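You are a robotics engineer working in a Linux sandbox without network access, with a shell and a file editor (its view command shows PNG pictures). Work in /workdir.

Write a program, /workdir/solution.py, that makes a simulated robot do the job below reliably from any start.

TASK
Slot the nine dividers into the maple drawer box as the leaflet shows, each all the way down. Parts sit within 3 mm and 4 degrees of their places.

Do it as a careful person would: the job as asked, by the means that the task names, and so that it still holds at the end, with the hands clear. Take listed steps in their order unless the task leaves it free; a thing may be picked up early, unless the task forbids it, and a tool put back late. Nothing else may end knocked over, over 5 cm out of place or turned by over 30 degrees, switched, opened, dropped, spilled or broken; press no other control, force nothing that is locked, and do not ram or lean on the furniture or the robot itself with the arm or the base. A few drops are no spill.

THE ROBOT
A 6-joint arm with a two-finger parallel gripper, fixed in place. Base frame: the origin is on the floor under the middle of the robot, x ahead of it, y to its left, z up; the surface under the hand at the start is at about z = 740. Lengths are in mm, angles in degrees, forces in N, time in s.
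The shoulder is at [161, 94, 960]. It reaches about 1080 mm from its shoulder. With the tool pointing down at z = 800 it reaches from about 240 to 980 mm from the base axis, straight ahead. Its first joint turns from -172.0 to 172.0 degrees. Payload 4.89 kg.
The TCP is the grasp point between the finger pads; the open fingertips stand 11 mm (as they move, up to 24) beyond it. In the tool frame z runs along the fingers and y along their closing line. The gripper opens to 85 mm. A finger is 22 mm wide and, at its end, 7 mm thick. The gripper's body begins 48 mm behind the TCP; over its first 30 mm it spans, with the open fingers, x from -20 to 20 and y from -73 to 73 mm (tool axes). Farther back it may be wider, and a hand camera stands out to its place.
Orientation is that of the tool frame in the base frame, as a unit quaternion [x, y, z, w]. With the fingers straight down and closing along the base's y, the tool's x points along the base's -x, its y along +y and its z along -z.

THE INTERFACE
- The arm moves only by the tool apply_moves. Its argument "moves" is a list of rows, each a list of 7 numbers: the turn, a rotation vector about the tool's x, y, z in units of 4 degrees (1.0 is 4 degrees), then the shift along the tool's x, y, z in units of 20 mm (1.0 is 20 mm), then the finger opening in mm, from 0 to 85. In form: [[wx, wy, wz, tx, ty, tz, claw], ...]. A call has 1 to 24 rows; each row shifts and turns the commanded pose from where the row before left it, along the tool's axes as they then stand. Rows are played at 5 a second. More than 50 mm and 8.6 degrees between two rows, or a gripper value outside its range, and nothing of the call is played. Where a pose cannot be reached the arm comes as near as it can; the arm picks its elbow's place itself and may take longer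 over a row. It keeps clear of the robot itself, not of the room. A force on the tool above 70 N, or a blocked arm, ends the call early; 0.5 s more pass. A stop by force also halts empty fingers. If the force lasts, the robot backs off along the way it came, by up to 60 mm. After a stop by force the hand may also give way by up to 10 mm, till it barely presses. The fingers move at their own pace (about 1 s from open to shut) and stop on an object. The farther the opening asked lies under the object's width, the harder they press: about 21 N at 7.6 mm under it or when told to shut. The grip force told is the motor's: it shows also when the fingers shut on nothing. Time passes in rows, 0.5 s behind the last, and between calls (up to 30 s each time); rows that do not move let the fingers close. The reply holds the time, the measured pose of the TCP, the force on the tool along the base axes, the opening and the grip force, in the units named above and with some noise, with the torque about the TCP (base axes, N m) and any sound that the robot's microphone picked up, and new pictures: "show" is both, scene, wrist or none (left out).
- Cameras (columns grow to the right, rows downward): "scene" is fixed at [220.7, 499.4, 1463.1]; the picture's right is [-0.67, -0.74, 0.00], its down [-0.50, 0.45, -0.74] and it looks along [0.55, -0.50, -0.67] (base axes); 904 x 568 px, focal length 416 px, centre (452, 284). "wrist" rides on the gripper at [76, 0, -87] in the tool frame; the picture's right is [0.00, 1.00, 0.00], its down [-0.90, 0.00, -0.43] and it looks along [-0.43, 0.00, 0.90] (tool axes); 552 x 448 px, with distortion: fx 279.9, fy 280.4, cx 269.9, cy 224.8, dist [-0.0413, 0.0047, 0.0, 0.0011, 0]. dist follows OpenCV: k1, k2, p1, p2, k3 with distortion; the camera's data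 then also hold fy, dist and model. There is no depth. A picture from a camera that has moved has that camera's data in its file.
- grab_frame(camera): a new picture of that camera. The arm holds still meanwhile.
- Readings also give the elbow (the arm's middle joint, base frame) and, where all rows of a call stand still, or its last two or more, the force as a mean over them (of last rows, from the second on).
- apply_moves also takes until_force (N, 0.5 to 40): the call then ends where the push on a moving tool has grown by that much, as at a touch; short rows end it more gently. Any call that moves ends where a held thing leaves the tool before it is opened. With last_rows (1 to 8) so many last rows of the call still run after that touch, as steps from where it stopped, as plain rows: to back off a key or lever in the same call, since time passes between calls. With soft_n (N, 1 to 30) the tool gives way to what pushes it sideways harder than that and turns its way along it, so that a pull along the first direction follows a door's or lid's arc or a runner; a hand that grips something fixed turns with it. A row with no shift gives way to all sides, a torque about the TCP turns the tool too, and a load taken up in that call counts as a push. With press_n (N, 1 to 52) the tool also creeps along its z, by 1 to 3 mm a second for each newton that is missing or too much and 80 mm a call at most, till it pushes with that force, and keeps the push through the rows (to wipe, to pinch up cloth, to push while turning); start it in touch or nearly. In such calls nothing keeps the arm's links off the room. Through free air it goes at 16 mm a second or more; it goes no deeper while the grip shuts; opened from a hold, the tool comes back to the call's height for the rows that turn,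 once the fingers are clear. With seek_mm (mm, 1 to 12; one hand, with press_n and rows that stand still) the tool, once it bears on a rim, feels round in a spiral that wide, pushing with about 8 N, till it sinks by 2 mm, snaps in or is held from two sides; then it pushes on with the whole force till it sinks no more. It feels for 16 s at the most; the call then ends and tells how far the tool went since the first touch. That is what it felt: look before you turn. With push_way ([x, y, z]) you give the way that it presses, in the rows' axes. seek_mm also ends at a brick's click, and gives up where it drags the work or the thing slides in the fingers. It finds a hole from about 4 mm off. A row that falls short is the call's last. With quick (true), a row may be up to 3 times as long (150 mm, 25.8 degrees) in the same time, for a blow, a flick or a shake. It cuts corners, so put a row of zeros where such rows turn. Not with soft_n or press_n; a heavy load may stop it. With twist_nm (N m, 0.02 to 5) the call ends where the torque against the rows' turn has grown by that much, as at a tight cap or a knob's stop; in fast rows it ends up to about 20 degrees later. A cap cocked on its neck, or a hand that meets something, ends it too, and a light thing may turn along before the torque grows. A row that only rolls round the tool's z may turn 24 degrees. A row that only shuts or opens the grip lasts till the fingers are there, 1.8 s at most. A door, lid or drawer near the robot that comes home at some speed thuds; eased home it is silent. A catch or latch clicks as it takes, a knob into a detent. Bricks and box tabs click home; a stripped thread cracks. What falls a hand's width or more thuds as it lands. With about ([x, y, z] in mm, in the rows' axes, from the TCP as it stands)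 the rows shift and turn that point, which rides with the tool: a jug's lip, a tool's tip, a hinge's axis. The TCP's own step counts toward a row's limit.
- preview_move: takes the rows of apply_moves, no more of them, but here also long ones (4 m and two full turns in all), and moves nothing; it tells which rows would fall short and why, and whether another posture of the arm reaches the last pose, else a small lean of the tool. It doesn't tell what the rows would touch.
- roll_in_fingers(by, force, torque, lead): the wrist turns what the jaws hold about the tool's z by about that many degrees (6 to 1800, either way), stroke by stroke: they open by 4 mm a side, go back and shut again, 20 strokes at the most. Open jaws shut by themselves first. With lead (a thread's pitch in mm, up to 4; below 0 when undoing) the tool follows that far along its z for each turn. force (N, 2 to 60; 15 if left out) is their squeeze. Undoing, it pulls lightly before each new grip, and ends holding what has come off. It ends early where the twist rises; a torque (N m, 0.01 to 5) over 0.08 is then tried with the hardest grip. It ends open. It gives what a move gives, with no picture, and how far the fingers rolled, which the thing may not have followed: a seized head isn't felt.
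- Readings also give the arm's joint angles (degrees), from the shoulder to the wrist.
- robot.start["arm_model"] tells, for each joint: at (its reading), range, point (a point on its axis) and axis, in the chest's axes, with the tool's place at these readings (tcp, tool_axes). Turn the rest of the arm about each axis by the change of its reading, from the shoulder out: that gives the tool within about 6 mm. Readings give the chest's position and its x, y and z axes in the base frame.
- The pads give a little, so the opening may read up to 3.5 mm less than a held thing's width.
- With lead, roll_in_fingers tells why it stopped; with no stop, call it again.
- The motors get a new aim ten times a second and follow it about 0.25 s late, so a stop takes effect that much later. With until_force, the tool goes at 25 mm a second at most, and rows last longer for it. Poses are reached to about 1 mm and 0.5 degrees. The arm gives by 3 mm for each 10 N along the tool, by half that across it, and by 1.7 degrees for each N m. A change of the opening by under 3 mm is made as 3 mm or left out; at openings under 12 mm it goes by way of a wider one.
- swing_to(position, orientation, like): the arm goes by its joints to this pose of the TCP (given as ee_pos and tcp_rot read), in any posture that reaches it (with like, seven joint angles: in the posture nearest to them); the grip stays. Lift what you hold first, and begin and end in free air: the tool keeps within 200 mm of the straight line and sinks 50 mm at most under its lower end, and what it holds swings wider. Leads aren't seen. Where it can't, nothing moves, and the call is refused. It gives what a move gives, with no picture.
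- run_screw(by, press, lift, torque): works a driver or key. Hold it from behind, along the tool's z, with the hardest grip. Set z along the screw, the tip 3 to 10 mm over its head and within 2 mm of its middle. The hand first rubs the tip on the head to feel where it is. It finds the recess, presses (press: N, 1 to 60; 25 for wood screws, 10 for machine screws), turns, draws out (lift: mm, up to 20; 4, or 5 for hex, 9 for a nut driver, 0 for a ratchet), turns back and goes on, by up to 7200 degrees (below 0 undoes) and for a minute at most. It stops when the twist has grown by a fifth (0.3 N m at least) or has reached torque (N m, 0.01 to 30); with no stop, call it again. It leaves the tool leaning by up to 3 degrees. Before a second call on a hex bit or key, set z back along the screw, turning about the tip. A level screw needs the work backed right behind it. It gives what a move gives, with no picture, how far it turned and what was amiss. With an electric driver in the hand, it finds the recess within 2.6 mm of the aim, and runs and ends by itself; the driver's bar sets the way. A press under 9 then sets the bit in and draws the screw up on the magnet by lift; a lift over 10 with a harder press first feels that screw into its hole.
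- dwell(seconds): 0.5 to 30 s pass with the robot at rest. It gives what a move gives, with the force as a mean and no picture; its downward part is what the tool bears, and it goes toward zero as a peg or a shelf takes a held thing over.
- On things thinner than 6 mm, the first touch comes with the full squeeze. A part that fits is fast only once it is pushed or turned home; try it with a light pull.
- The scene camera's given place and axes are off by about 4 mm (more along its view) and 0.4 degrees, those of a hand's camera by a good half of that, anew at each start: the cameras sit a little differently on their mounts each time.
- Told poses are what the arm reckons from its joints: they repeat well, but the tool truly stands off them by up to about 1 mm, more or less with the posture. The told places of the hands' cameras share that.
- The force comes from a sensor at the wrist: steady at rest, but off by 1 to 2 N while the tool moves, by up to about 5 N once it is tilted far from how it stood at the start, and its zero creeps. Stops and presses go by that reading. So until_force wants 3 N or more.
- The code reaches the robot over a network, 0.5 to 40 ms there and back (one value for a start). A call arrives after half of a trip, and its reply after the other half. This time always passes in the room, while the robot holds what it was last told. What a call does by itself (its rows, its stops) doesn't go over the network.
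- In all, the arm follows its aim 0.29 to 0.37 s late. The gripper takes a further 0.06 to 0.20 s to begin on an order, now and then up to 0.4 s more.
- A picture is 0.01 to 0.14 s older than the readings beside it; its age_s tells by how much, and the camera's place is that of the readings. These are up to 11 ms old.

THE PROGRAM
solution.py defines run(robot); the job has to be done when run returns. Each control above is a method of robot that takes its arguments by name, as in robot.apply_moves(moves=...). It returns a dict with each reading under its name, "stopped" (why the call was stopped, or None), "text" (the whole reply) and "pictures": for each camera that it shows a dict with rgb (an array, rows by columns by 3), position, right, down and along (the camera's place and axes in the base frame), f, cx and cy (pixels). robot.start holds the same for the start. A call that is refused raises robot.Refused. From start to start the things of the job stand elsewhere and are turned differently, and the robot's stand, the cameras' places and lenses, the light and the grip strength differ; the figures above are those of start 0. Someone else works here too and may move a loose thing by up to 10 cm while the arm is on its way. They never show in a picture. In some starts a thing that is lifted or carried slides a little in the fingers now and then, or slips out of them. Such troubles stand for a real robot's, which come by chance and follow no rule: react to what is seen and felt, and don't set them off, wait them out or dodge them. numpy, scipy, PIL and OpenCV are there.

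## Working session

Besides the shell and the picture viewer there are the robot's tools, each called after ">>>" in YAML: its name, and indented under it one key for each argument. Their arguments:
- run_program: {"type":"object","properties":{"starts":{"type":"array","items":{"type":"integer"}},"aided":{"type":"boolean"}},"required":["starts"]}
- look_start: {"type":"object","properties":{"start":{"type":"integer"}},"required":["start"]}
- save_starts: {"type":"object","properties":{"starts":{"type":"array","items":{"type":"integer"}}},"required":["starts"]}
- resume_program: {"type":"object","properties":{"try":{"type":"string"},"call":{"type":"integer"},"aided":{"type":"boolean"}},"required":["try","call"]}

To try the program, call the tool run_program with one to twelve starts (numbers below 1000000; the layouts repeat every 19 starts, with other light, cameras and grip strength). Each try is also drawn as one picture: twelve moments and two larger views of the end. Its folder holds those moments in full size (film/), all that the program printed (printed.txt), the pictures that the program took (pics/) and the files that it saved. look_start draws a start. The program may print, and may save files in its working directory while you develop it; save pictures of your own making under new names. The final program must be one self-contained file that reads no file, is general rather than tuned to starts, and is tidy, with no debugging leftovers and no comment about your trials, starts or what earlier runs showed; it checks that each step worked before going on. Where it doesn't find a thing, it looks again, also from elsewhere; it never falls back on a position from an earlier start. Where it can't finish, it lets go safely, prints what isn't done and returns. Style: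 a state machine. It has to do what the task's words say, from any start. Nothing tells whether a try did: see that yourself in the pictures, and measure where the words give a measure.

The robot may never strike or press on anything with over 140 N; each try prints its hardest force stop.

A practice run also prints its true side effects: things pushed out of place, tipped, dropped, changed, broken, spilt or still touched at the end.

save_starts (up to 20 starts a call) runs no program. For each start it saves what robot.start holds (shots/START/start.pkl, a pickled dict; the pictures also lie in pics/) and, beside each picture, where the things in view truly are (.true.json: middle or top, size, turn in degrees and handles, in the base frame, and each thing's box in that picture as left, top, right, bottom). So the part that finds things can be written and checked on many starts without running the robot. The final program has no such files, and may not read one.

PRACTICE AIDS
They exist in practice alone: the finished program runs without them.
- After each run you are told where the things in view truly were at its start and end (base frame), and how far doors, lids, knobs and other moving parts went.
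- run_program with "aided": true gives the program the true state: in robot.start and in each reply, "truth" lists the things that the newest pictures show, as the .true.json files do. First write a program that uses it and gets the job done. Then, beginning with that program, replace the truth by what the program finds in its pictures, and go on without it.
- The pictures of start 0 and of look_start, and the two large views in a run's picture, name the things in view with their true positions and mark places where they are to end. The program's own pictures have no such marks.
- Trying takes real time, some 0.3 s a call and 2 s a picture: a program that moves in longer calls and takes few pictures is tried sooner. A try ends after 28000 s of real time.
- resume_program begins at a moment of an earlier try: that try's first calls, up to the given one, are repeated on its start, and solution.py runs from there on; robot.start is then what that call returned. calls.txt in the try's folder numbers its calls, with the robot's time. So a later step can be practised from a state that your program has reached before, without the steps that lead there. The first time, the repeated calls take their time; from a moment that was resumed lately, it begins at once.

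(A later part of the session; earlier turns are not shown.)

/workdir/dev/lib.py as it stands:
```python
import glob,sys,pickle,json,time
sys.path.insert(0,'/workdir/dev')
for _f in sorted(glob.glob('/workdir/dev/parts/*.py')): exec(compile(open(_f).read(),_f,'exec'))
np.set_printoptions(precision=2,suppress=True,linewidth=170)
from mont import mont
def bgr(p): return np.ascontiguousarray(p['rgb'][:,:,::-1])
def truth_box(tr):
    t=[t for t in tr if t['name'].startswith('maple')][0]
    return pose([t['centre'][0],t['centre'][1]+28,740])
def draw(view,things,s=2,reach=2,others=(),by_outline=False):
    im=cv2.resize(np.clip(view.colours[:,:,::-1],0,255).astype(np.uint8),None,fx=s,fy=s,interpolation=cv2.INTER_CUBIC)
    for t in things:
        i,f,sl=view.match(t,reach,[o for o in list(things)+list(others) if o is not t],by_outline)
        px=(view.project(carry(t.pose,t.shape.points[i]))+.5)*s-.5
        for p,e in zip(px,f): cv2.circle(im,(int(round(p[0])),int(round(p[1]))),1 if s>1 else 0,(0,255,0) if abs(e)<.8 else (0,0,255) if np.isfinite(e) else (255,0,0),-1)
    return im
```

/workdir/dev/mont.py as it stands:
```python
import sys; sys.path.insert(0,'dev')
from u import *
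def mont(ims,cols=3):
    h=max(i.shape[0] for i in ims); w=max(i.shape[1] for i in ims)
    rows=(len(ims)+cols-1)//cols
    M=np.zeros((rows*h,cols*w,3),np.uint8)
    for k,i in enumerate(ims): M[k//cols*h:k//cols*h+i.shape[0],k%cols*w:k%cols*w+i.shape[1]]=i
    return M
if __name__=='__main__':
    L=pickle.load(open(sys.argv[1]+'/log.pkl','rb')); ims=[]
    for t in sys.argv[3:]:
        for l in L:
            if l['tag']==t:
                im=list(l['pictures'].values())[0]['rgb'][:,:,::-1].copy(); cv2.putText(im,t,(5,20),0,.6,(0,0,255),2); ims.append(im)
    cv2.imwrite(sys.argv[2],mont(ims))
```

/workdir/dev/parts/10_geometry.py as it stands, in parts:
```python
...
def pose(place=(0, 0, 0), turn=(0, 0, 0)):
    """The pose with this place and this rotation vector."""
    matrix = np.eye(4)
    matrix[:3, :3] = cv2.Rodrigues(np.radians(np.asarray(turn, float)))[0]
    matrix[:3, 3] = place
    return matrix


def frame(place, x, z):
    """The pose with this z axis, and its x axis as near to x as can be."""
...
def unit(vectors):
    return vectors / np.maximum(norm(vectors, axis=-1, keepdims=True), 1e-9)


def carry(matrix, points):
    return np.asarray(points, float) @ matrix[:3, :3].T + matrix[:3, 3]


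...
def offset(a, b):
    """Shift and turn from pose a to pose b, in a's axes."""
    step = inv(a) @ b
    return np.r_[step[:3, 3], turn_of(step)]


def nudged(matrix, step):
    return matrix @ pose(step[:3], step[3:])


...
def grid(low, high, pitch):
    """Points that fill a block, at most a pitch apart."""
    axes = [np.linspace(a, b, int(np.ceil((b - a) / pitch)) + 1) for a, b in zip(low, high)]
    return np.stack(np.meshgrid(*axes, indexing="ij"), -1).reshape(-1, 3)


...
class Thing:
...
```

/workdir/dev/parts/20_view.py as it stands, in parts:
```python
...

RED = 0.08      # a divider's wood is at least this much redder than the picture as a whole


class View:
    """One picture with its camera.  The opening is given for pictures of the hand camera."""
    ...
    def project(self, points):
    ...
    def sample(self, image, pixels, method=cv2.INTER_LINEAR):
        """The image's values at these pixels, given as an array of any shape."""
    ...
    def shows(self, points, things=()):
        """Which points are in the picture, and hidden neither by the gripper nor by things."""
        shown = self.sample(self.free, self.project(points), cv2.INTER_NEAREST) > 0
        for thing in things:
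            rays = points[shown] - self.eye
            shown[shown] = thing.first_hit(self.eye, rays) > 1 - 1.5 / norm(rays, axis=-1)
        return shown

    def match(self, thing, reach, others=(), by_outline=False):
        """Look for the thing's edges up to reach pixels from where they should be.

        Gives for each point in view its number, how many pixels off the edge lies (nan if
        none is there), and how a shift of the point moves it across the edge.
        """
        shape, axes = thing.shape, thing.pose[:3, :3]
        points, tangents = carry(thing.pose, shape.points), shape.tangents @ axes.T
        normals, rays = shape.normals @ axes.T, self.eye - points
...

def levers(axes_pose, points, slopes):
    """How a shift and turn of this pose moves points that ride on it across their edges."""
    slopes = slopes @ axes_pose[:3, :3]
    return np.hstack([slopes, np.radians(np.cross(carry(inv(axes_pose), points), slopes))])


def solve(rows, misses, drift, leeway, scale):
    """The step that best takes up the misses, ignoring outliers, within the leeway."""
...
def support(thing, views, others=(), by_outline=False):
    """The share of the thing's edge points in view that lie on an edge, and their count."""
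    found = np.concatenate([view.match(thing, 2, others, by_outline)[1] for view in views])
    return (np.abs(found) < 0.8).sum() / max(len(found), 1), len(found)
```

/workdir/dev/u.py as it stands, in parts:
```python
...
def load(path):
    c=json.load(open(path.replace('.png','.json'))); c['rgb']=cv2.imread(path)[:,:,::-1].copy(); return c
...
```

View /workdir/v/t.png

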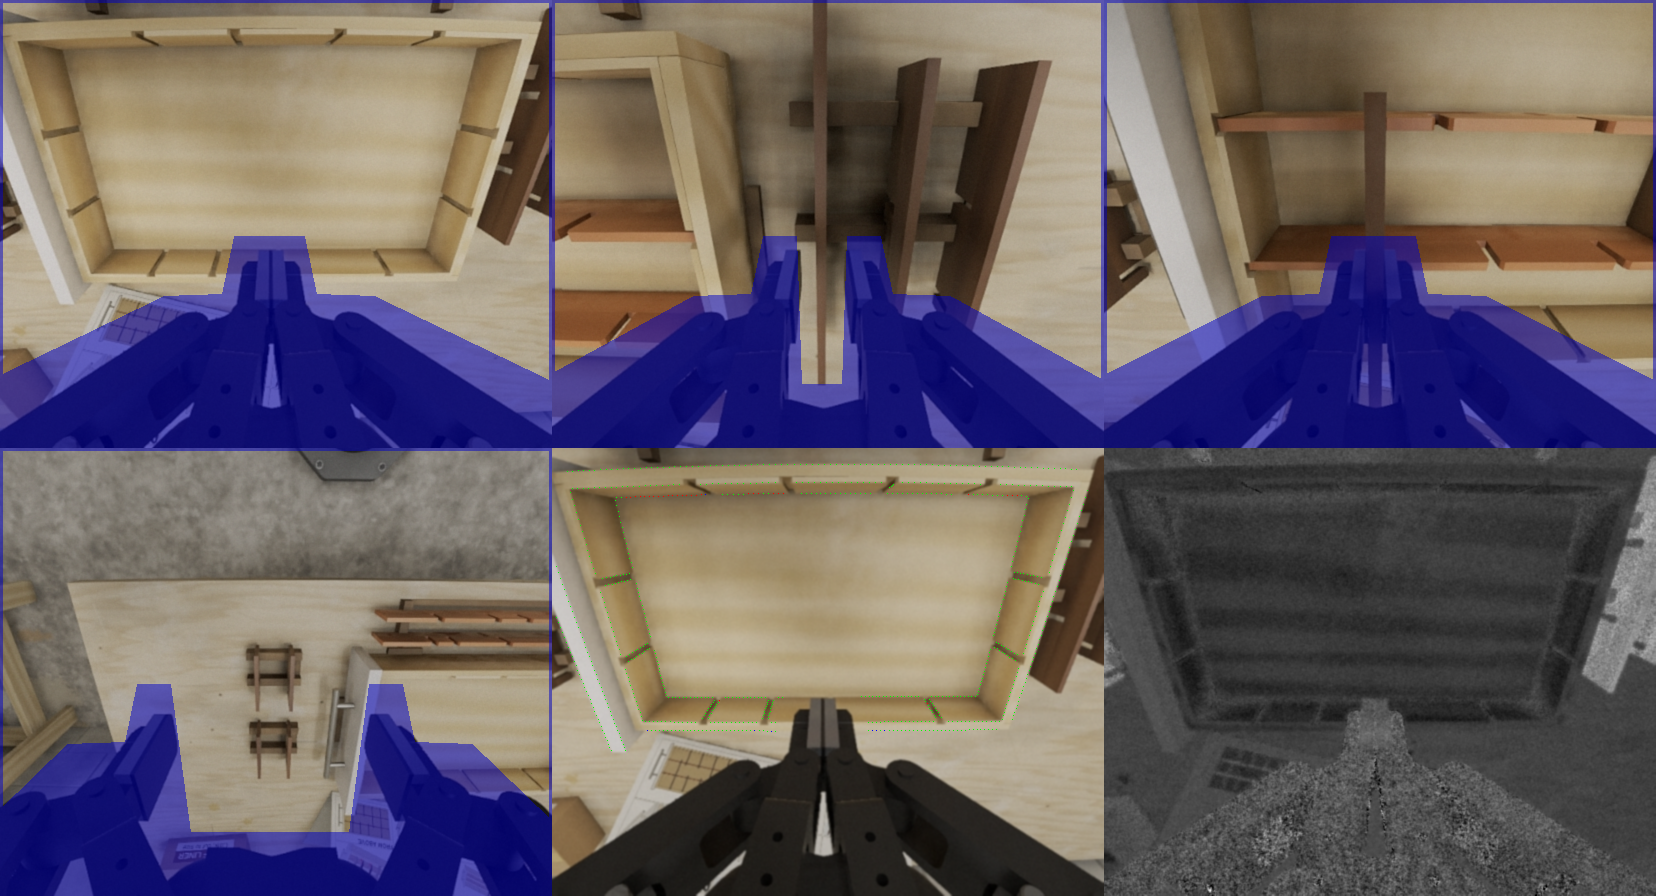

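```bash
cd /workdir && cat > dev/parts/30_drawer.py <<'E'
def guess_drawer(views):
    """Rough poses of the drawer, best first: a yellow well with a rim and a white front."""
    pitch, corner = 4.0, np.array([150.0, -900.0, 0.0])
    ground = grid(corner, (1350, 900, 0), pitch).reshape(301, 451, 3)

    def from_above(height, read):
        total = weight = 0
        for view in views:
            pixels = view.project(ground + Z * (TABLE_Z + height))
            seen = ndimage.minimum_filter(view.sample(view.free, pixels), 3)
            total, weight = total + read(view, pixels) * seen[..., None], weight + seen[..., None]
        return np.float32(total / np.maximum(weight, 1))

    def yellow(view, pixels):
        return np.clip(view.sample(view.yellowness, pixels) / 0.1, -1, 1)[..., None]

    def lines(view, pixels):
        dx, dy = np.gradient(view.sample(view.logs, pixels), axis=(0, 1))
        tensor = np.stack([(dx * dx - dy * dy).sum(2), (2 * dx * dy).sum(2)], -1)
        return tensor / (norm(tensor, axis=2, keepdims=True) + 0.003)

    well, front = from_above(RIM / 2, yellow)[..., 0], from_above(FRONT[1][2], yellow)[..., 0]
    rim = cv2.GaussianBlur(from_above(RIM, lines), (0, 0), 1.0)
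    window = grid((-300, -300, 0), (300, 300, 0), pitch).reshape(151, 151, 3)
    found = []
    for yaw in range(-180, 180, 3):
        x, y, _ = np.moveaxis(carry(pose(turn=-Z * yaw), window), -1, 0)
        out_x, out_y = np.abs(x) - INSIDE[0], np.abs(y) - INSIDE[1]
        out = np.maximum(out_x, out_y)
        band = (out > -3) & (out < WALL + 3)
        edge = band * np.where(out_x > out_y, 1.0, -1.0) / band.sum()
        inside, white = out < 0, (np.abs(x) < FRONT[1][0]) & (np.abs(y + 242) < 9)
        twice = np.radians(2 * yaw)
        terms = ((well, inside / inside.sum()), (front, -0.5 * white / white.sum()),
                 (rim @ np.float32([np.cos(twice), np.sin(twice)]), 2 * edge))
        score = sum(cv2.filter2D(image, -1, np.float32(kernel), borderType=cv2.BORDER_CONSTANT)
                    for image, kernel in terms)
        at = np.unravel_index(np.argmax(score), score.shape)
        found.append((score[at], pose(ground[at] + Z * TABLE_Z, Z * yaw)))
    guesses = []
    for score, guess in sorted(found, key=lambda entry: -entry[0]):
        if all(norm(offset(guess, other) * (1, 1, 1, 0, 0, 4)) > 80 for other in guesses):
            guesses.append(guess)
    return guesses[:3]


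def calibrate(drawer, views):
    """The drawer, and the shift and turn by which the hand camera is off its told place."""
    drawer, first = Thing(DRAWER, drawer.pose), drawer.pose
    errors = np.zeros((1 + len(views), 6))
    leeway = np.r_[10, 10, 10, 0.02, 0.02, 3, [3] * 3, [0.3] * 3,
                   np.tile([0.15] * 3 + [0.03] * 3, len(views))]
    for reach in (6, 4, 3, 2, 2):
        rows, misses = [], []
        for number, view in enumerate(views):
            index, found, slopes = view.match(drawer, reach)
            good = np.isfinite(found)
            points = carry(drawer.pose, DRAWER.points[index[good]])
            block = np.zeros((good.sum(), 2 + len(views), 6))
            block[:, 0] = levers(drawer.pose, points, slopes[good])
            block[:, 1] = block[:, 2 + number] = -levers(view.pose, points, slopes[good])
            rows.append(block.reshape(-1, len(leeway)))
            misses.append(found[good])
        step = solve(np.vstack(rows), np.concatenate(misses),
                     np.r_[offset(first, drawer.pose), errors.ravel()], leeway, reach / 5)
        drawer.pose = nudged(drawer.pose, step[:6])
        errors += step[6:].reshape(-1, 6)
        for view, own in zip(views, errors[1:]):
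            view.pose = nudged(view.told, errors[0] + own)
    return drawer, errors[0]


E
cat > dev/t2.py <<'E'
from lib import *
ims=[]
for k in range(20):
    s=pickle.load(open(f'shots/{k}/start.pkl','rb'))
    tr=json.load(open(glob.glob(f'shots/{k}/pics/*scene*.true.json')[0]))
    tr=tr if isinstance(tr,list) else tr['things']
    B=truth_box(tr)
    vs=[View(s['pictures']['scene']),View(s['pictures']['wrist'],85)]
    t=time.time(); g=guess_drawer(vs); t=time.time()-t
    print(k,s['ee_pos'],[offset(B,x)[[0,1,5]].round() for x in g],round(t,1))
E
python3 dev/t2.py
```

```text
Traceback (most recent call last):
  File "/workdir/dev/t2.py", line 7, in <module>
    B=truth_box(tr)
  File "/workdir/dev/lib.py", line 8, in truth_box
    t=[t for t in tr if t['name'].startswith('maple')][0]
      ~~~~~~~~~~~~~~~~~~~~~~~~~~~~~~~~~~~~~~~~~~~~~~~~^^^
IndexError: list index out of range
```

```bash
cd /workdir && ls shots/0/pics shots/0; python3 - <<'E'
import json,glob
for k in range(20):
    n=[]
    for f in sorted(glob.glob(f'/workdir/shots/{k}/pics/*.true.json')):
        t=json.load(open(f)); t=t if isinstance(t,list) else t['things']
        n.append([(x['name'][:6],x['centre']) for x in t if 'divider' not in x['name']])
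    print(k,n)
E
```

```text
shots/0:
pics
start.pkl

shots/0/pics:
000_scene.json
000_scene.png
000_scene.true.json
000_wrist.json
000_wrist.png
000_wrist.true.json
0 [[], []]
1 [[('maple ', [835.0, -18.0, 789.0])], [('maple ', [835.0, -18.0, 789.0])]]
2 [[('maple ', [785.0, 132.0, 789.0])], [('maple ', [785.0, 132.0, 789.0])]]
3 [[], []]
4 [[], []]
5 [[], []]
6 [[], []]
7 [[], []]
8 [[], []]
9 [[], []]
10 [[('maple ', [685.0, 82.0, 789.0])], [('maple ', [685.0, 82.0, 789.0])]]
11 [[('maple ', [685.0, 82.0, 789.0])], [('maple ', [685.0, 82.0, 789.0])]]
12 [[('maple ', [735.0, 132.0, 789.0])], [('maple ', [735.0, 132.0, 789.0])]]
13 [[('maple ', [685.0, 82.0, 789.0])], [('maple ', [685.0, 82.0, 789.0])]]
14 [[], []]
15 [[], []]
16 [[], []]
17 [[], []]
18 [[('maple ', [885.0, 132.0, 789.0])], [('maple ', [885.0, 132.0, 789.0])]]
19 [[], []]
```

```bash
cd /workdir && python3 - <<'E'
import re
s=open('dev/lib.py').read()
s=s.replace("""    t=[t for t in tr if t['name'].startswith('maple')][0]
    return""","""    m=[t for t in tr if t['name'].startswith('maple')]
    if not m:
        t=[t for t in tr if t['name'].startswith('full')][0]; return pose([t['centre'][0]+35,t['centre'][1]-290,740])
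    t=m[0]
    return""")
open('dev/lib.py','w').write(s)
E
python3 dev/t2.py
```

```text
0 [501.2, -278.7, 1098.4] [array([-13.,  10.,   0.]), array([ -13.,   18., -180.]), array([ 43.,  -6., -15.])] 1.9
1 [596.7, -150.7, 1032.1] [array([-5.,  2.,  0.]), array([  -9.,   74., -180.]), array([-13., -18.,  21.])] 1.9
2 [512.2, -37.0, 1033.6] [array([   9.,   20., -180.]), array([9., 4., 0.]), array([-51.,   8., 165.])] 1.9
3 [403.4, -227.3, 1003.7] [array([1., 0., 0.]), array([   1.,    0., -180.]), array([ -27.,   68., -171.])] 1.9
4 [304.0, 326.8, 1100.3] [array([-9.,  8.,  0.]), array([  -9.,   16., -180.]), array([-57.,  40., 165.])] 1.9
5 [334.9, 401.1, 1075.9] [array([21., 14.,  0.]), array([  17.,   34., -180.]), array([  53.,   50., -162.])] 2.0
6 [388.2, -295.7, 1041.5] [array([-7., -6.,  0.]), array([  -7.,   -6., -180.]), array([ -23.,   34., -162.])] 2.0
7 [470.9, -238.7, 1046.0] [array([-3., -2.,  0.]), array([  -7.,    6., -180.]), array([-47.,   2., -18.])] 2.0
8 [451.0, -222.6, 1064.2] [array([-7., 10.,  0.]), array([  -7.,   18., -180.]), array([ -51.,   50., -165.])] 2.0
9 [387.6, 263.8, 1036.5] [array([-3., -4.,  0.]), array([  -3.,   -4., -180.]), array([-55.,  20., 165.])] 1.9
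10 [569.9, 81.8, 1043.0] [array([-7., -2.,  0.]), array([  -7.,    2., -180.]), array([-43.,  26., 162.])] 1.9
11 [412.0, 193.2, 1044.4] [array([-11.,   2.,   0.]), array([ -11.,    2., -180.]), array([-63.,  26., 165.])] 2.0
12 [531.5, 173.9, 1007.4] [array([-5., -8.,  0.]), array([  -9.,    0., -180.]), array([-69.,   4., -15.])] 2.0
13 [590.0, -100.7, 1068.5] [array([-11.,  -2.,   0.]), array([ -11.,   14., -180.]), array([61., 94., 81.])] 2.1
14 [397.1, 347.5, 1042.7] [array([-9., -4.,  0.]), array([  -9.,    4., -180.]), array([ -57.,   28., -165.])] 2.0
15 [449.8, 221.9, 1012.8] [array([-15.,  -8.,   0.]), array([ -15.,   -8., -180.]), array([ -35.,   36., -162.])] 2.0
16 [425.0, -294.6, 1064.6] [array([-11.,   6.,   0.]), array([ -11.,   70., -180.]), array([  73., -130.,   87.])] 2.0
17 [350.0, 350.8, 1058.8] [array([-7.,  0.,  0.]), array([  -7.,    4., -180.]), array([-43.,  20., 162.])] 2.0
18 [613.4, 24.2, 1053.8] [array([-15.,   0.,   0.]), array([ -15.,    4., -180.]), array([-63.,  28., 165.])] 1.9
19 [543.8, -269.8, 1075.4] [array([-13.,  10.,   0.]), array([ -13.,   14., -180.]), array([ 35.,  -2., -18.])] 1.9
```

```bash
cd /workdir && cat > dev/t3.py <<'E'
from lib import *
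for d in sorted(glob.glob('runs/00[89]_*')):
    L=pickle.load(open(d+'/log.pkl','rb')); B=truth_box(L[0]['truth'])
    vs=[View(l['pictures']['wrist'],l['grip_width']) for l in L if l['tag'] in('over','cal')]
    G=guess_drawer(vs[:2]); out=[]
    for g in G:
        b=fit(Thing(DRAWER,g),vs[:2],[20,20,20,.1,.1,5],[16,12,8,6,4,3,2]); out.append((offset(B,g)[[0,1,5]].round(),round(float(support(b,vs[:2])[0]),2),b))
    b=max(out,key=lambda o:o[1])[2]
    b,m=calibrate(b,vs)
    print(d[5:],[o[:2] for o in out],offset(B,b.pose),m,round(support(b,vs)[0],2))
E
python3 dev/t3.py
```

```text
008_start0 [(array([-1.,  2.,  0.]), 0.97), (array([  -1.,   -2., -180.]), 0.82), (array([-37.,  34., 162.]), 0.18)] [-0.81  0.18 -3.38  0.04  0.03 -0.05] [-0.05 -0.29 -0.31  0.09  0.02 -0.01] 0.96
008_start1 [(array([-5., -2.,  0.]), 0.98), (array([  -9.,    2., -180.]), 0.41), (array([-49.,  46., 165.]), 0.21)] [ 0.1  -0.14 -0.32  0.01  0.06  0.1 ] [ 0.56  0.92  0.44 -0.05  0.08 -0.07] 0.96
008_start2 [(array([1., 0., 0.]), 0.97), (array([   1.,   -8., -180.]), 0.82), (array([-39.,  24., 162.]), 0.24)] [-0.58 -0.97 -1.2  -0.01 -0.07  0.06] [ 0.78 -2.97 -1.6   0.17 -0.03 -0.05] 0.97
008_start3 [(array([1., 0., 0.]), 0.95), (array([   1.,   -4., -180.]), 0.8), (array([  5., -20.,  21.]), 0.19)] [ 0.49 -0.28  0.55 -0.11  0.14 -0.08] [-0.27 -0.63 -0.04 -0.07 -0.08  0.33] 0.95
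008_start4 [(array([-9., -4.,  0.]), 0.98), (array([ -13.,    0., -180.]), 0.85), (array([-61., -20.,  15.]), 0.22)] [ 0.06  0.04 -1.21  0.07  0.01 -0.  ] [ 2.52  2.49  1.16 -0.01  0.01 -0.01] 0.97
008_start8 [(array([-11.,  -6.,   0.]), 0.96), (array([ -11.,   -2., -180.]), 0.82), (array([-55.,  38., 165.]), 0.22)] [-3.18 -3.27  5.85  0.09  0.05 -0.03] [ 0.07  1.99  0.76 -0.02 -0.13  0.12] 0.81
009_start10 [(array([ 1., -2.,  0.]), 0.95), (array([   1.,   -2., -180.]), 0.8), (array([ -15.,   38., -162.]), 0.16)] [ 0.28 -1.09 -1.96 -0.04  0.03 -0.22] [-0.23  0.18  0.09  0.    0.01  0.04] 0.95
009_start11 [(array([1., 2., 0.]), 0.95), (array([   1.,   -2., -180.]), 0.81), (array([-35.,  34., 162.]), 0.17)] [-0.15  0.34 -0.45 -0.   -0.01 -0.2 ] [-1.37 -2.2  -1.15  0.05 -0.02  0.15] 0.94
009_start12 [(array([-5.,  0.,  0.]), 0.94), (array([  -5.,   -8., -180.]), 0.78), (array([ -21.,   28., -162.]), 0.19)] [-0.23 -1.01 -0.07 -0.03  0.24 -0.26] [ 0.74  0.73  0.39 -0.23  0.03  0.14] 0.94
009_start13 [(array([ 1., -2.,  0.]), 0.89), (array([   1.,   -2., -180.]), 0.74), (array([-35.,  34., 162.]), 0.19)] [ 0.57 -0.09  2.6  -0.02 -0.09 -0.13] [ 1.88  1.14  0.48  0.14 -0.01  0.05] 0.94
009_start5 [(array([-7.,  2.,  0.]), 0.57), (array([  -7.,   -6., -180.]), 0.54), (array([-31.,  26., 162.]), 0.19)] [-13.59  -0.94  -6.89   0.05   0.08  -0.12] [ 1.13 -0.8  -0.36 -0.14 -0.12 -0.  ] 0.54
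009_start6 [(array([-7., -2.,  0.]), 0.96), (array([  -7.,   -2., -180.]), 0.81), (array([-43.,  30., 162.]), 0.22)] [ 0.88 -0.34 -1.43 -0.16  0.02  0.13] [ 0.41  0.93  0.43 -0.01  0.11  0.01] 0.94
009_start7 [(array([-3.,  2.,  0.]), 0.98), (array([  -7.,    2., -180.]), 0.5), (array([-31.,  34., 162.]), 0.21)] [-0.2   0.35  2.12 -0.03  0.09  0.19] [-0.52  0.21  0.1  -0.04 -0.02  0.03] 0.98
009_start9 [(array([-3.,  0.,  0.]), 0.96), (array([  -7.,    0., -180.]), 0.78), (array([-47.,  32., 162.]), 0.19)] [-0.15 -1.24  3.41 -0.06 -0.01  0.25] [-1.35  2.96  1.34  0.02 -0.08  0.14] 0.96
```

```bash
cd /workdir && cat > dev/t3.py <<'E'
from lib import *
ims=[]
for d in ['runs/008_start8']:
    L=pickle.load(open(d+'/log.pkl','rb')); B=truth_box(L[0]['truth'])
    vs=[View(l['pictures']['wrist'],l['grip_width']) for l in L if l['tag'] in('over','cal')]
    for v in vs:
        b=fit(Thing(DRAWER,B),[v],[20,20,20,1,1,5],[6,4,3,2]); print(offset(B,b.pose),support(b,[v]),v.eye); ims.append(draw(v,[b],1))
    b,m=calibrate(Thing(DRAWER,B),vs);print(offset(B,b.pose),m,round(support(b,vs)[0],2))
    print([l['pictures']['wrist']['age_s'] for l in L[:4]])
cv2.imwrite('v/t.png',mont(ims,2))
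E
python3 dev/t3.py; head -5 runs/008_start8/full.txt
```

```text
[-5.33 -1.94  5.56  0.03 -0.07  0.11] (np.float64(1.0), 464) [ 643.5  110.2 1187.8]
[-0.67 -1.24  1.48 -0.14  3.15  0.02] (np.float64(0.4975845410628019), 828) [ 808.7  110.5 1087.7]
[ 1.07  0.58  5.64  0.1  -0.18  0.15] (np.float64(0.8535353535353535), 396) [ 871.8   36.1 1037.5]
[-2.94  5.05  5.48  0.12 -0.14  0.11] (np.float64(0.974025974025974), 385) [ 871.6  185.7 1037. ]
[-0.87  2.47  4.6   0.   -0.02  0.26] [-0.43  1.8   2.21 -0.1   0.48  0.11] 0.75
[0.046, 0.027, 0.044, 0.036]
3.0 [ 720.  110. 1100.] 0 err [-0.4  0.7  1. ] [ 0.23  0.   -0.11] F [-0.1, 0.4, 0.7] [-0.05, -0.05, 0.0] 0.0 30.4 []
5.1 [ 885.  110. 1000.] 0 err [-0.2  0.6  0.2] [ 0.23  0.11 -0.11] F [-0.4, -0.2, -0.5] [0.02, -0.09, 0.02] 0.0 30.6 []
8.1 [885. 110. 950.] 80 err [-0.2  0.9  0.6] [ 0.16 -0.01  0.18] F [-0.2, 0.4, 0.5] [-0.04, -0.04, 0.02] 0.0 30.2 []
13.2 [885. 110. 950.] -80 err [-0.3  1.2  0.1] [-0.09  0.07 -0.02] F [0.0, 0.0, 0.0] [0.0, -0.02, 0.03] 0.0 30.8 []
===== 0 long
```

View /workdir/v/t.png

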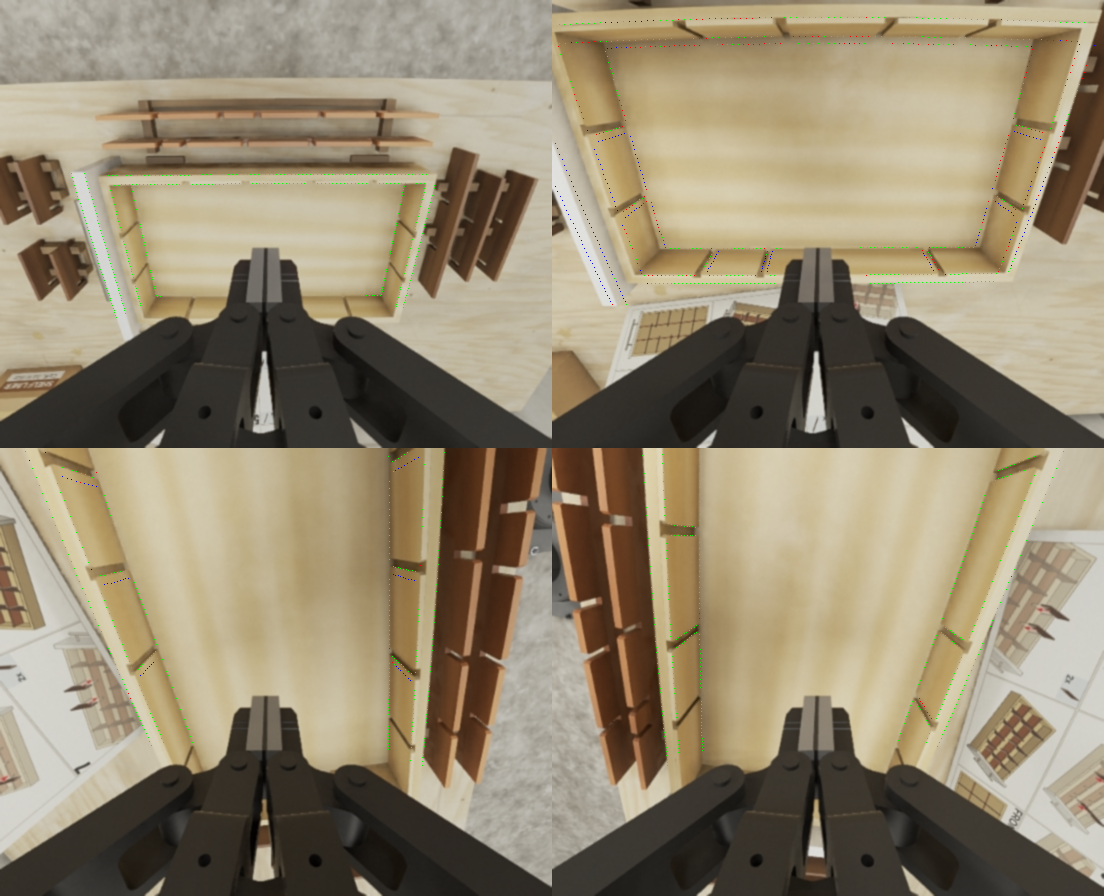

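```bash
cd /workdir && python3 - <<'E'
s=open('dev/parts/20_view.py').read()
a=s.index('    def match(self'); b=s.index('def levers(')
s=s[:a]+'''    def scan(self, thing, reach, others=(), by_outline=False):
        """Read the picture across the thing's edges, up to reach pixels to either side."""
        shape, axes = thing.shape, thing.pose[:3, :3]
        points, tangents = carry(thing.pose, shape.points), shape.tangents @ axes.T
        normals, rays = shape.normals @ axes.T, self.eye - points
        square = unit(rays - tangents * (rays * tangents).sum(1, keepdims=True))
        facing = np.einsum("nkj,nj->nk", normals, square)
        spread = facing * shape.widths * self.focal[0] / norm(rays, axis=1)[:, None]
        outline = (spread.max(1) > 0) & (spread.min(1) <= 0)
        usable = outline if by_outline else outline | (spread.min(1) > 3.5)
        usable = usable & (np.abs((unit(rays) * tangents).sum(1)) < 0.97)
        usable[usable] = self.shows(points[usable], [thing, *others])
        points, tangents, normals = points[usable], tangents[usable], normals[usable]

        pixels = self.project(points)
        along = unit(self.project(points + 0.1 * tangents) - pixels)
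        across = along[:, ::-1] * (-1, 1)
        slopes = np.stack([((self.project(points + 0.1 * axis) - pixels) * across).sum(1) / 0.1
                           for axis in (X, Y, Z)], 1)
        outward = np.where((slopes * normals.sum(1)).sum(1) < 0, -1, 1)[:, None]
        steps = np.arange(-reach - 0.75, reach + 0.76, STEP)
        line = pixels[:, None] + steps[:, None] * (across * outward)[:, None]
        image = np.clip(self.redness, 0, 2 * RED) if by_outline else self.colours
        profile = sum(self.sample(image, line + side * along[:, None], cv2.INTER_CUBIC)
                      for side in (-0.8, 0, 0.8)) / 3
        change = profile[:, 4:] - profile[:, :-4]
        strength = -change * 200 if by_outline else norm(change, axis=2)
        return Scan(points, slopes * outward, strength, reach)


class Scan:
    """Edge points in a view, how a shift moves each across its edge, and the edges near it."""

    def __init__(self, points, slopes, strength, reach):
        self.points, self.slopes = points, slopes
        before, middle, after = strength[:, :-2], strength[:, 1:-1], strength[:, 2:]
        self.peaks = middle * ((middle >= before) & (middle >= after) & (middle > 3.5))
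        steps = np.linspace(-reach, reach, middle.shape[1])
        best = np.argmax(self.peaks * np.exp(-0.5 * (steps / reach) ** 2), 1)
        at = np.arange(len(points)), best
        bend = np.minimum(before[at] - 2 * middle[at] + after[at], -1e-6)
        self.misses = steps[best] + STEP * np.clip(0.5 * (before[at] - after[at]) / bend, -1, 1)
        self.found = self.peaks[at] > 0

    def levers(self, moved):
        """How a shift and turn of this pose moves points that ride on it across their edges."""
        slopes = self.slopes @ moved[:3, :3]
        arms = carry(inv(moved), self.points)
        return np.hstack([slopes, np.radians(np.cross(arms, slopes))])


def vote(rows, peaks, spread):
    """The step, within the spread, that brings the most points onto edges."""
    if not len(rows):
        return np.zeros(len(spread))
    chance = np.random.default_rng(0)
    chosen = chance.permutation(len(rows))[:300]
    rows, peaks = np.float32(rows[chosen] / STEP), np.minimum(peaks[chosen], 14)
    starts, last = np.arange(len(rows)) * peaks.shape[1], peaks.shape[1] - 1
    best = np.zeros((1, len(spread)))
    for share, blur, count in ((1, 1.5, 12000), (0.25, 1.0, 4000), (0.08, 0.6, 2000)):
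        gains = ndimage.gaussian_filter1d(peaks, blur / STEP, axis=1, mode="constant")
        gains[:, [0, -1]] = 0
        tries = best[chance.integers(len(best), size=count)]
        tries = np.vstack([best, tries + chance.uniform(-share, share, tries.shape) * spread])
        columns = np.clip(np.float32(tries) @ rows.T + (last + 1) / 2, 0, last).astype(np.int32)
        best = tries[np.argsort(-gains.ravel()[columns + starts].sum(1))[:12]]
    return best[0]


def solve(rows, misses, drift, leeway, scale):
    """The step that best takes up the misses, ignoring outliers, within the leeway."""
    step = np.zeros(len(leeway))
    firmness = 1 / np.square(leeway)
    for width in scale * np.array([3, 2, 1, 1, 1]):
        weighted = rows.T / (1 + ((misses - rows @ step) / width) ** 2)
        step = np.linalg.solve(weighted @ rows + np.diag(firmness),
                               weighted @ misses - firmness * drift)
    return step


def search(thing, views, spread, reach, others=(), by_outline=False):
    """The thing, moved by up to the spread to where its edges roughly meet those in the views."""
    scans = [view.scan(thing, reach, others, by_outline) for view in views]
    step = vote(np.vstack([scan.levers(thing.pose) for scan in scans]),
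                np.vstack([scan.peaks for scan in scans]), np.array(spread, float))
    return Thing(thing.shape, nudged(thing.pose, step), thing.kind)


def fit(thing, views, leeway, others=(), reaches=(3, 2, 2), expected=None):
    """The thing, moved so that its edges lie exactly on those in the views."""
    expected = thing.pose if expected is None else expected
    thing = Thing(thing.shape, thing.pose, thing.kind)
    for reach in reaches:
        scans = [view.scan(thing, reach, others) for view in views]
        step = solve(np.vstack([scan.levers(thing.pose)[scan.found] for scan in scans]),
                     np.concatenate([scan.misses[scan.found] for scan in scans]),
                     offset(expected, thing.pose), np.array(leeway, float), reach / 5)
        thing.pose = nudged(thing.pose, step)
    return thing


def support(thing, views, others=()):
    """The share of the thing's edge points in view that lie on an edge."""
    scans = [view.scan(thing, 2, others) for view in views]
    hits = np.concatenate([scan.found & (np.abs(scan.misses) < 0.8) for scan in scans])
    return hits.sum() / max(len(hits), 20)


'''
s=s.replace('''RED = 0.08      # a divider's wood is at least this much redder than the picture as a whole
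''','''RED = 0.08      # a divider's wood is at least this much redder than the picture as a whole
STEP = 0.25     # pixels between the readings across an edge
''')
open('dev/parts/20_view.py','w').write(s)

s=open('dev/parts/30_drawer.py').read()
a=s.index('def calibrate(')
s=s[:a]+'''def find_drawer(views):
    """The drawer as these views of the hand camera show it, or None."""
    found = []
    for guess in guess_drawer(views):
        drawer = search(Thing(DRAWER, guess), views, (18, 18, 12, 0, 0, 2.5), 24)
        drawer = fit(drawer, views, (10, 10, 10, 0.2, 0.2, 3), reaches=(4, 3, 2, 2))
        found.append((support(drawer, views), drawer))
    share, drawer = max(found, key=lambda entry: entry[0])
    return drawer if share > 0.6 else None


def calibrate(drawer, views):
    """The drawer, and the shift and turn by which the hand camera is off its told place.

    The drawer was fitted to the first view, so while the camera's shift is searched for, it
    follows that view's camera.
    """
    first = views[0].told[:3, :3]
    scans = [view.scan(drawer, 16) for view in views]
    rows = np.vstack([scan.slopes @ (first - view.told[:3, :3]) for scan, view in zip(scans, views)])
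    shift = vote(rows, np.vstack([scan.peaks for scan in scans]), np.full(3, 8.0))
    mount = np.r_[shift, 0, 0, 0]
    level = frame(drawer.pose[:3, 3] + first @ shift, drawer.pose[:3, 0], Z)
    drawer = Thing(DRAWER, level)
    leeway = np.array([10, 10, 10, 0.005, 0.005, 3, 2, 2, 2, 0.3, 0.3, 0.3])
    for reach in (5, 4, 3, 3, 2, 2):
        rows, misses = [], []
        for view in views:
            view.pose = nudged(view.told, mount)
            scan = view.scan(drawer, reach)
            rows.append(np.hstack([scan.levers(drawer.pose), -scan.levers(view.pose)])[scan.found])
            misses.append(scan.misses[scan.found])
        step = solve(np.vstack(rows), np.concatenate(misses),
                     np.r_[offset(level, drawer.pose), mount], leeway, reach / 4)
        drawer.pose, mount = nudged(drawer.pose, step[:6]), mount + step[6:]
    for view in views:
        view.pose = nudged(view.told, mount)
    return drawer, mount


def register(view, drawer, others=()):
    """Take out the arm's small error at this posture, by the drawer's edges in the view."""
    first = view.pose
    for reach in (3, 2, 2):
        scan = view.scan(drawer, reach, others)
        step = solve(-scan.levers(view.pose)[scan.found], scan.misses[scan.found],
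                     offset(first, view.pose), np.array([0.7] * 3 + [0.06] * 3), reach / 5)
        view.pose = nudged(view.pose, step)


'''
open('dev/parts/30_drawer.py','w').write(s)

s=open('dev/lib.py').read()
a=s.index('        i,f,sl=view.match')
s=s[:a]+'''        sc=view.scan(t,reach,[o for o in list(things)+list(others) if o is not t],by_outline)
        px=(view.project(sc.points)+.5)*s-.5
        for p,e,f in zip(px,sc.misses,sc.found): cv2.circle(im,(int(round(p[0])),int(round(p[1]))),1 if s>1 else 0,(255,0,0) if not f else (0,255,0) if abs(e)<.8 else (0,0,255),-1)
    return im
'''
open('dev/lib.py','w').write(s)
E
cat > dev/t3.py <<'E'
from lib import *
for d in sorted(glob.glob('runs/00[89]_*')):
    L=pickle.load(open(d+'/log.pkl','rb')); B=truth_box(L[0]['truth'])
    vs=[View(l['pictures']['wrist'],l['grip_width']) for l in L if l['tag'] in('over','cal')]
    vs=[vs[1],vs[0]]+vs[2:]
    t=time.time(); b=find_drawer(vs[:1]); s0=support(b,vs[:1])
    b,m=calibrate(b,vs)
    print(d[5:],round(s0,2),offset(B,b.pose),m,round(support(b,vs),2),round(time.time()-t,1))
E
python3 dev/t3.py
```

```text
008_start0 0.96 [-0.89  0.16 -2.89  0.    0.    0.24] [-0.16 -0.15 -0.77  0.1   0.09 -0.29] 0.96 2.8
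008_start1 0.98 [ 0.02 -0.18  0.02 -0.    0.    0.11] [ 0.57  0.98  0.04 -0.04  0.08 -0.08] 0.96 2.7
008_start2 0.95 [-0.74 -1.02 -0.83 -0.    0.   -0.18] [ 0.88 -2.55 -1.9   0.25 -0.09  0.18] 0.96 2.6
008_start3 0.96 [ 0.61 -0.2   0.41 -0.   -0.   -0.07] [-0.98 -1.19  0.   -0.17  0.03  0.38] 0.95 2.9
008_start4 0.99 [ 0.04  0.01 -1.1   0.   -0.    0.01] [ 2.68  2.37  0.98 -0.03 -0.01 -0.04] 0.97 2.7
008_start8 0.95 [ 0.09 -0.4   6.06  0.    0.    0.12] [ 2.65  5.34  2.25 -0.02 -0.12 -0.04] 0.97 2.7
009_start10 0.94 [ 0.27 -1.03 -1.85  0.    0.   -0.35] [ 0.02  0.17 -0.03 -0.   -0.06  0.16] 0.94 2.6
009_start11 0.95 [-0.2   0.37  0.01  0.    0.   -0.52] [-0.83 -2.15 -1.6   0.03 -0.17  0.44] 0.94 2.5
009_start12 0.96 [-0.1  -0.98  0.28  0.   -0.    0.04] [ 0.23  0.04 -0.14 -0.4   0.17 -0.12] 0.94 2.5
009_start13 0.95 [ 0.46 -0.06  2.81 -0.    0.   -0.1 ] [1.59 1.67 0.42 0.22 0.05 0.04] 0.94 2.7
009_start5 0.95 [-0.57 -0.72 -6.67 -0.    0.   -0.04] [ 1.01 -0.91 -0.77 -0.15 -0.08 -0.07] 0.95 2.8
009_start6 0.94 [ 0.87 -0.16 -1.21  0.    0.    0.11] [-0.04  1.05  0.2   0.    0.2   0.08] 0.95 2.8
009_start7 0.97 [-0.19  0.35  2.32  0.    0.    0.15] [-0.62  0.04 -0.19 -0.08 -0.01  0.08] 0.98 2.7
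009_start9 0.95 [-0.18 -1.22  4.14  0.    0.    0.08] [-1.58  3.14  0.62  0.01 -0.08  0.33] 0.95 2.4
```

```bash
cd /workdir && cat > dev/t4.py <<'E'
from lib import *
ims=[]
for d,tags in [('runs/008_start0',['hover0','hover1','hover3','hover5']),('runs/009_start7',['hover0','hover1','hover4','hover7']),('runs/009_start10',['hover0','hover1','pre0','pre1'])]:
    L=pickle.load(open(d+'/log.pkl','rb'))
    for t in tags:
        l=[l for l in L if l['tag']==t][0]
        im=bgr(l['pictures']['wrist'])[70:250,240:305]
        ims.append(cv2.resize(im,None,fx=4,fy=4,interpolation=cv2.INTER_CUBIC))
cv2.imwrite('v/t.png',mont(ims,6))
E
python3 dev/t4.py
```

```text
(no output)
```

View /workdir/v/t.png

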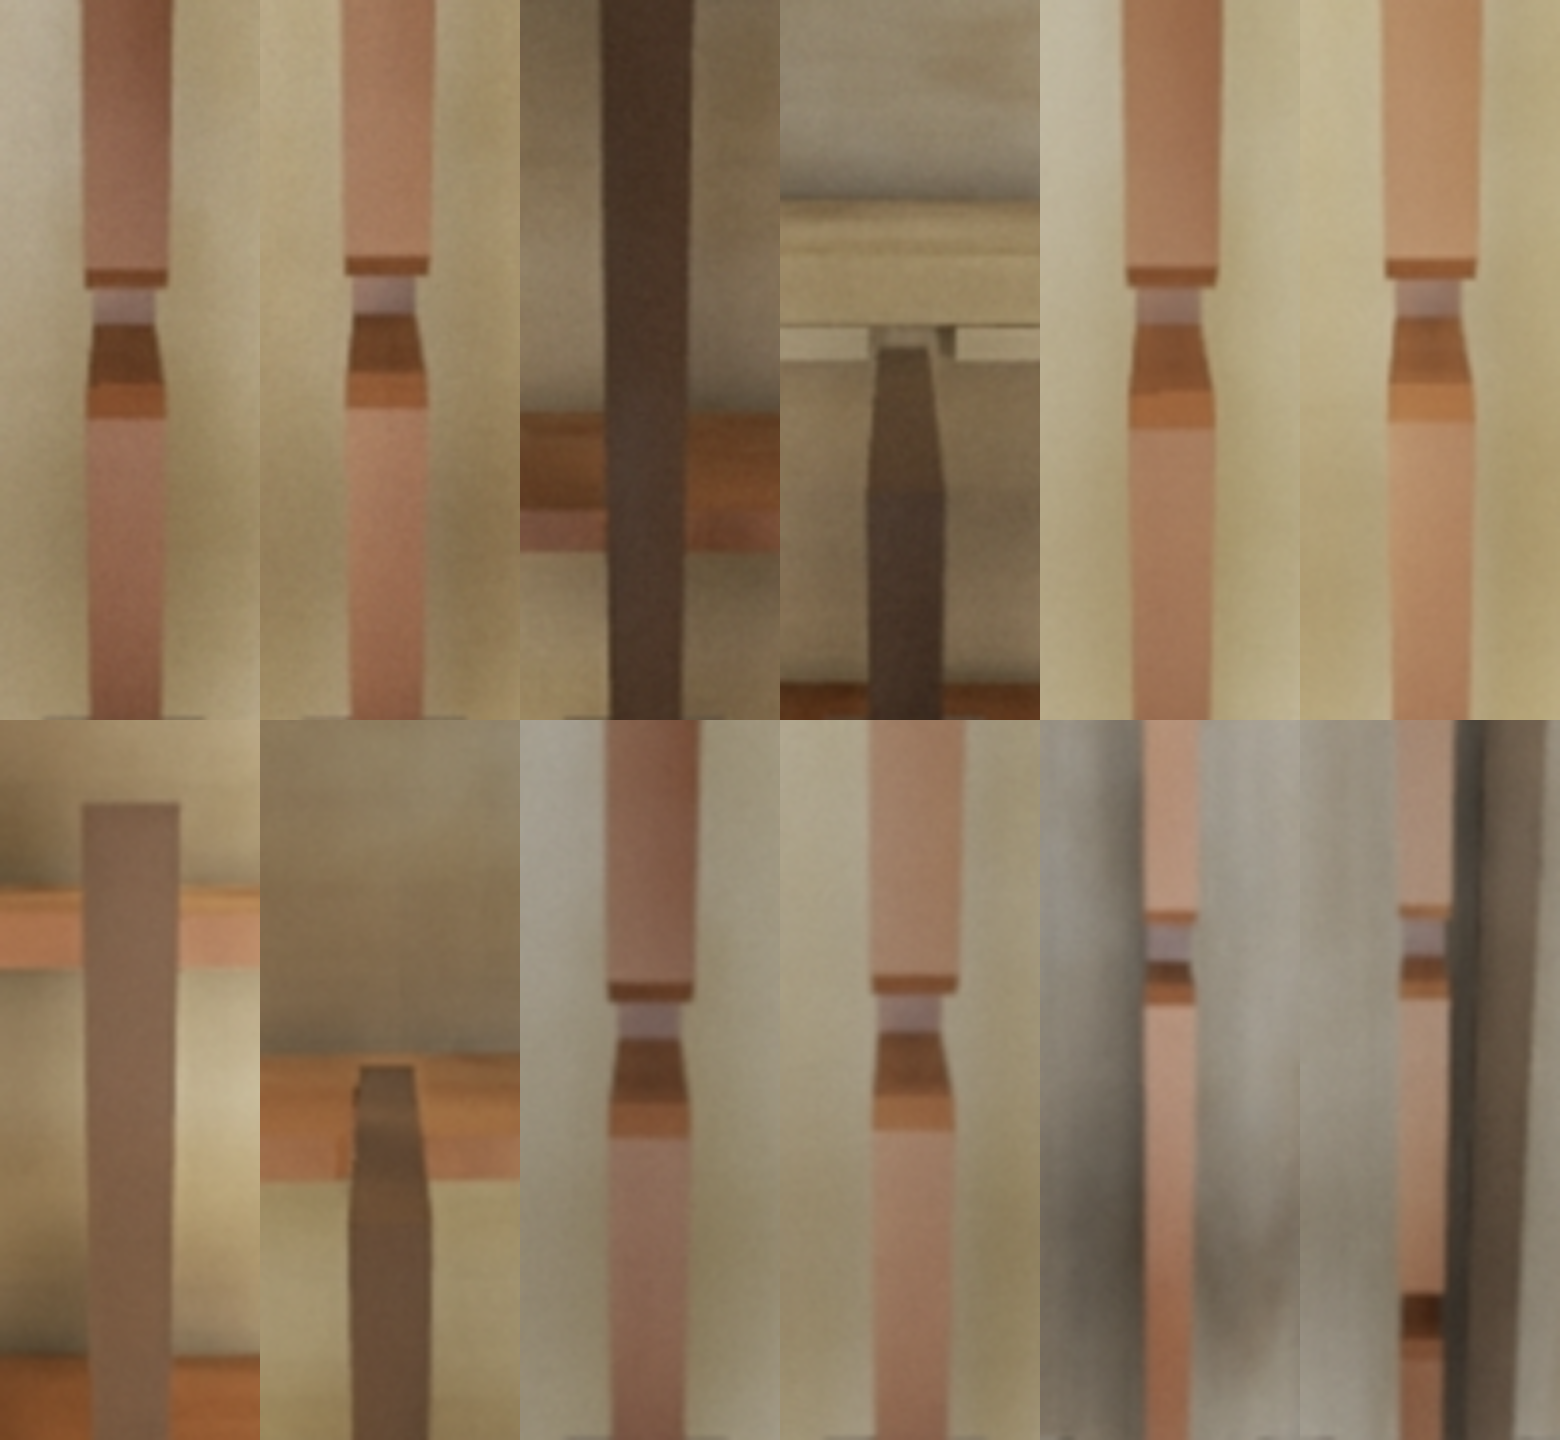

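```bash
cd /workdir && cat > dev/t5.py <<'E'
from lib import *
L=pickle.load(open('runs/006_start0/log.pkl','rb'))
ims=[]
for i,l in enumerate(L):
    for k,p in l['pictures'].items():
        im=cv2.resize(bgr(p),(414,336)); cv2.putText(im,str(i)+k,(5,20),0,.6,(0,0,255),2); ims.append(im)
print(len(ims),L[0].keys())
cv2.imwrite('v/t.png',mont(ims[:20],4))
E
python3 dev/t5.py
```

```text
14 dict_keys(['stopped', 'text', 'time_s', 'ee_pos', 'tcp_rot', 'ft_force', 'mean force', 'moment', 'grip_width', 'grip_force', 'joint angles', 'elbow', "joints allow a turn about the tool's z of", 'chest position', 'chest axes', 'truth', 'pictures'])
```

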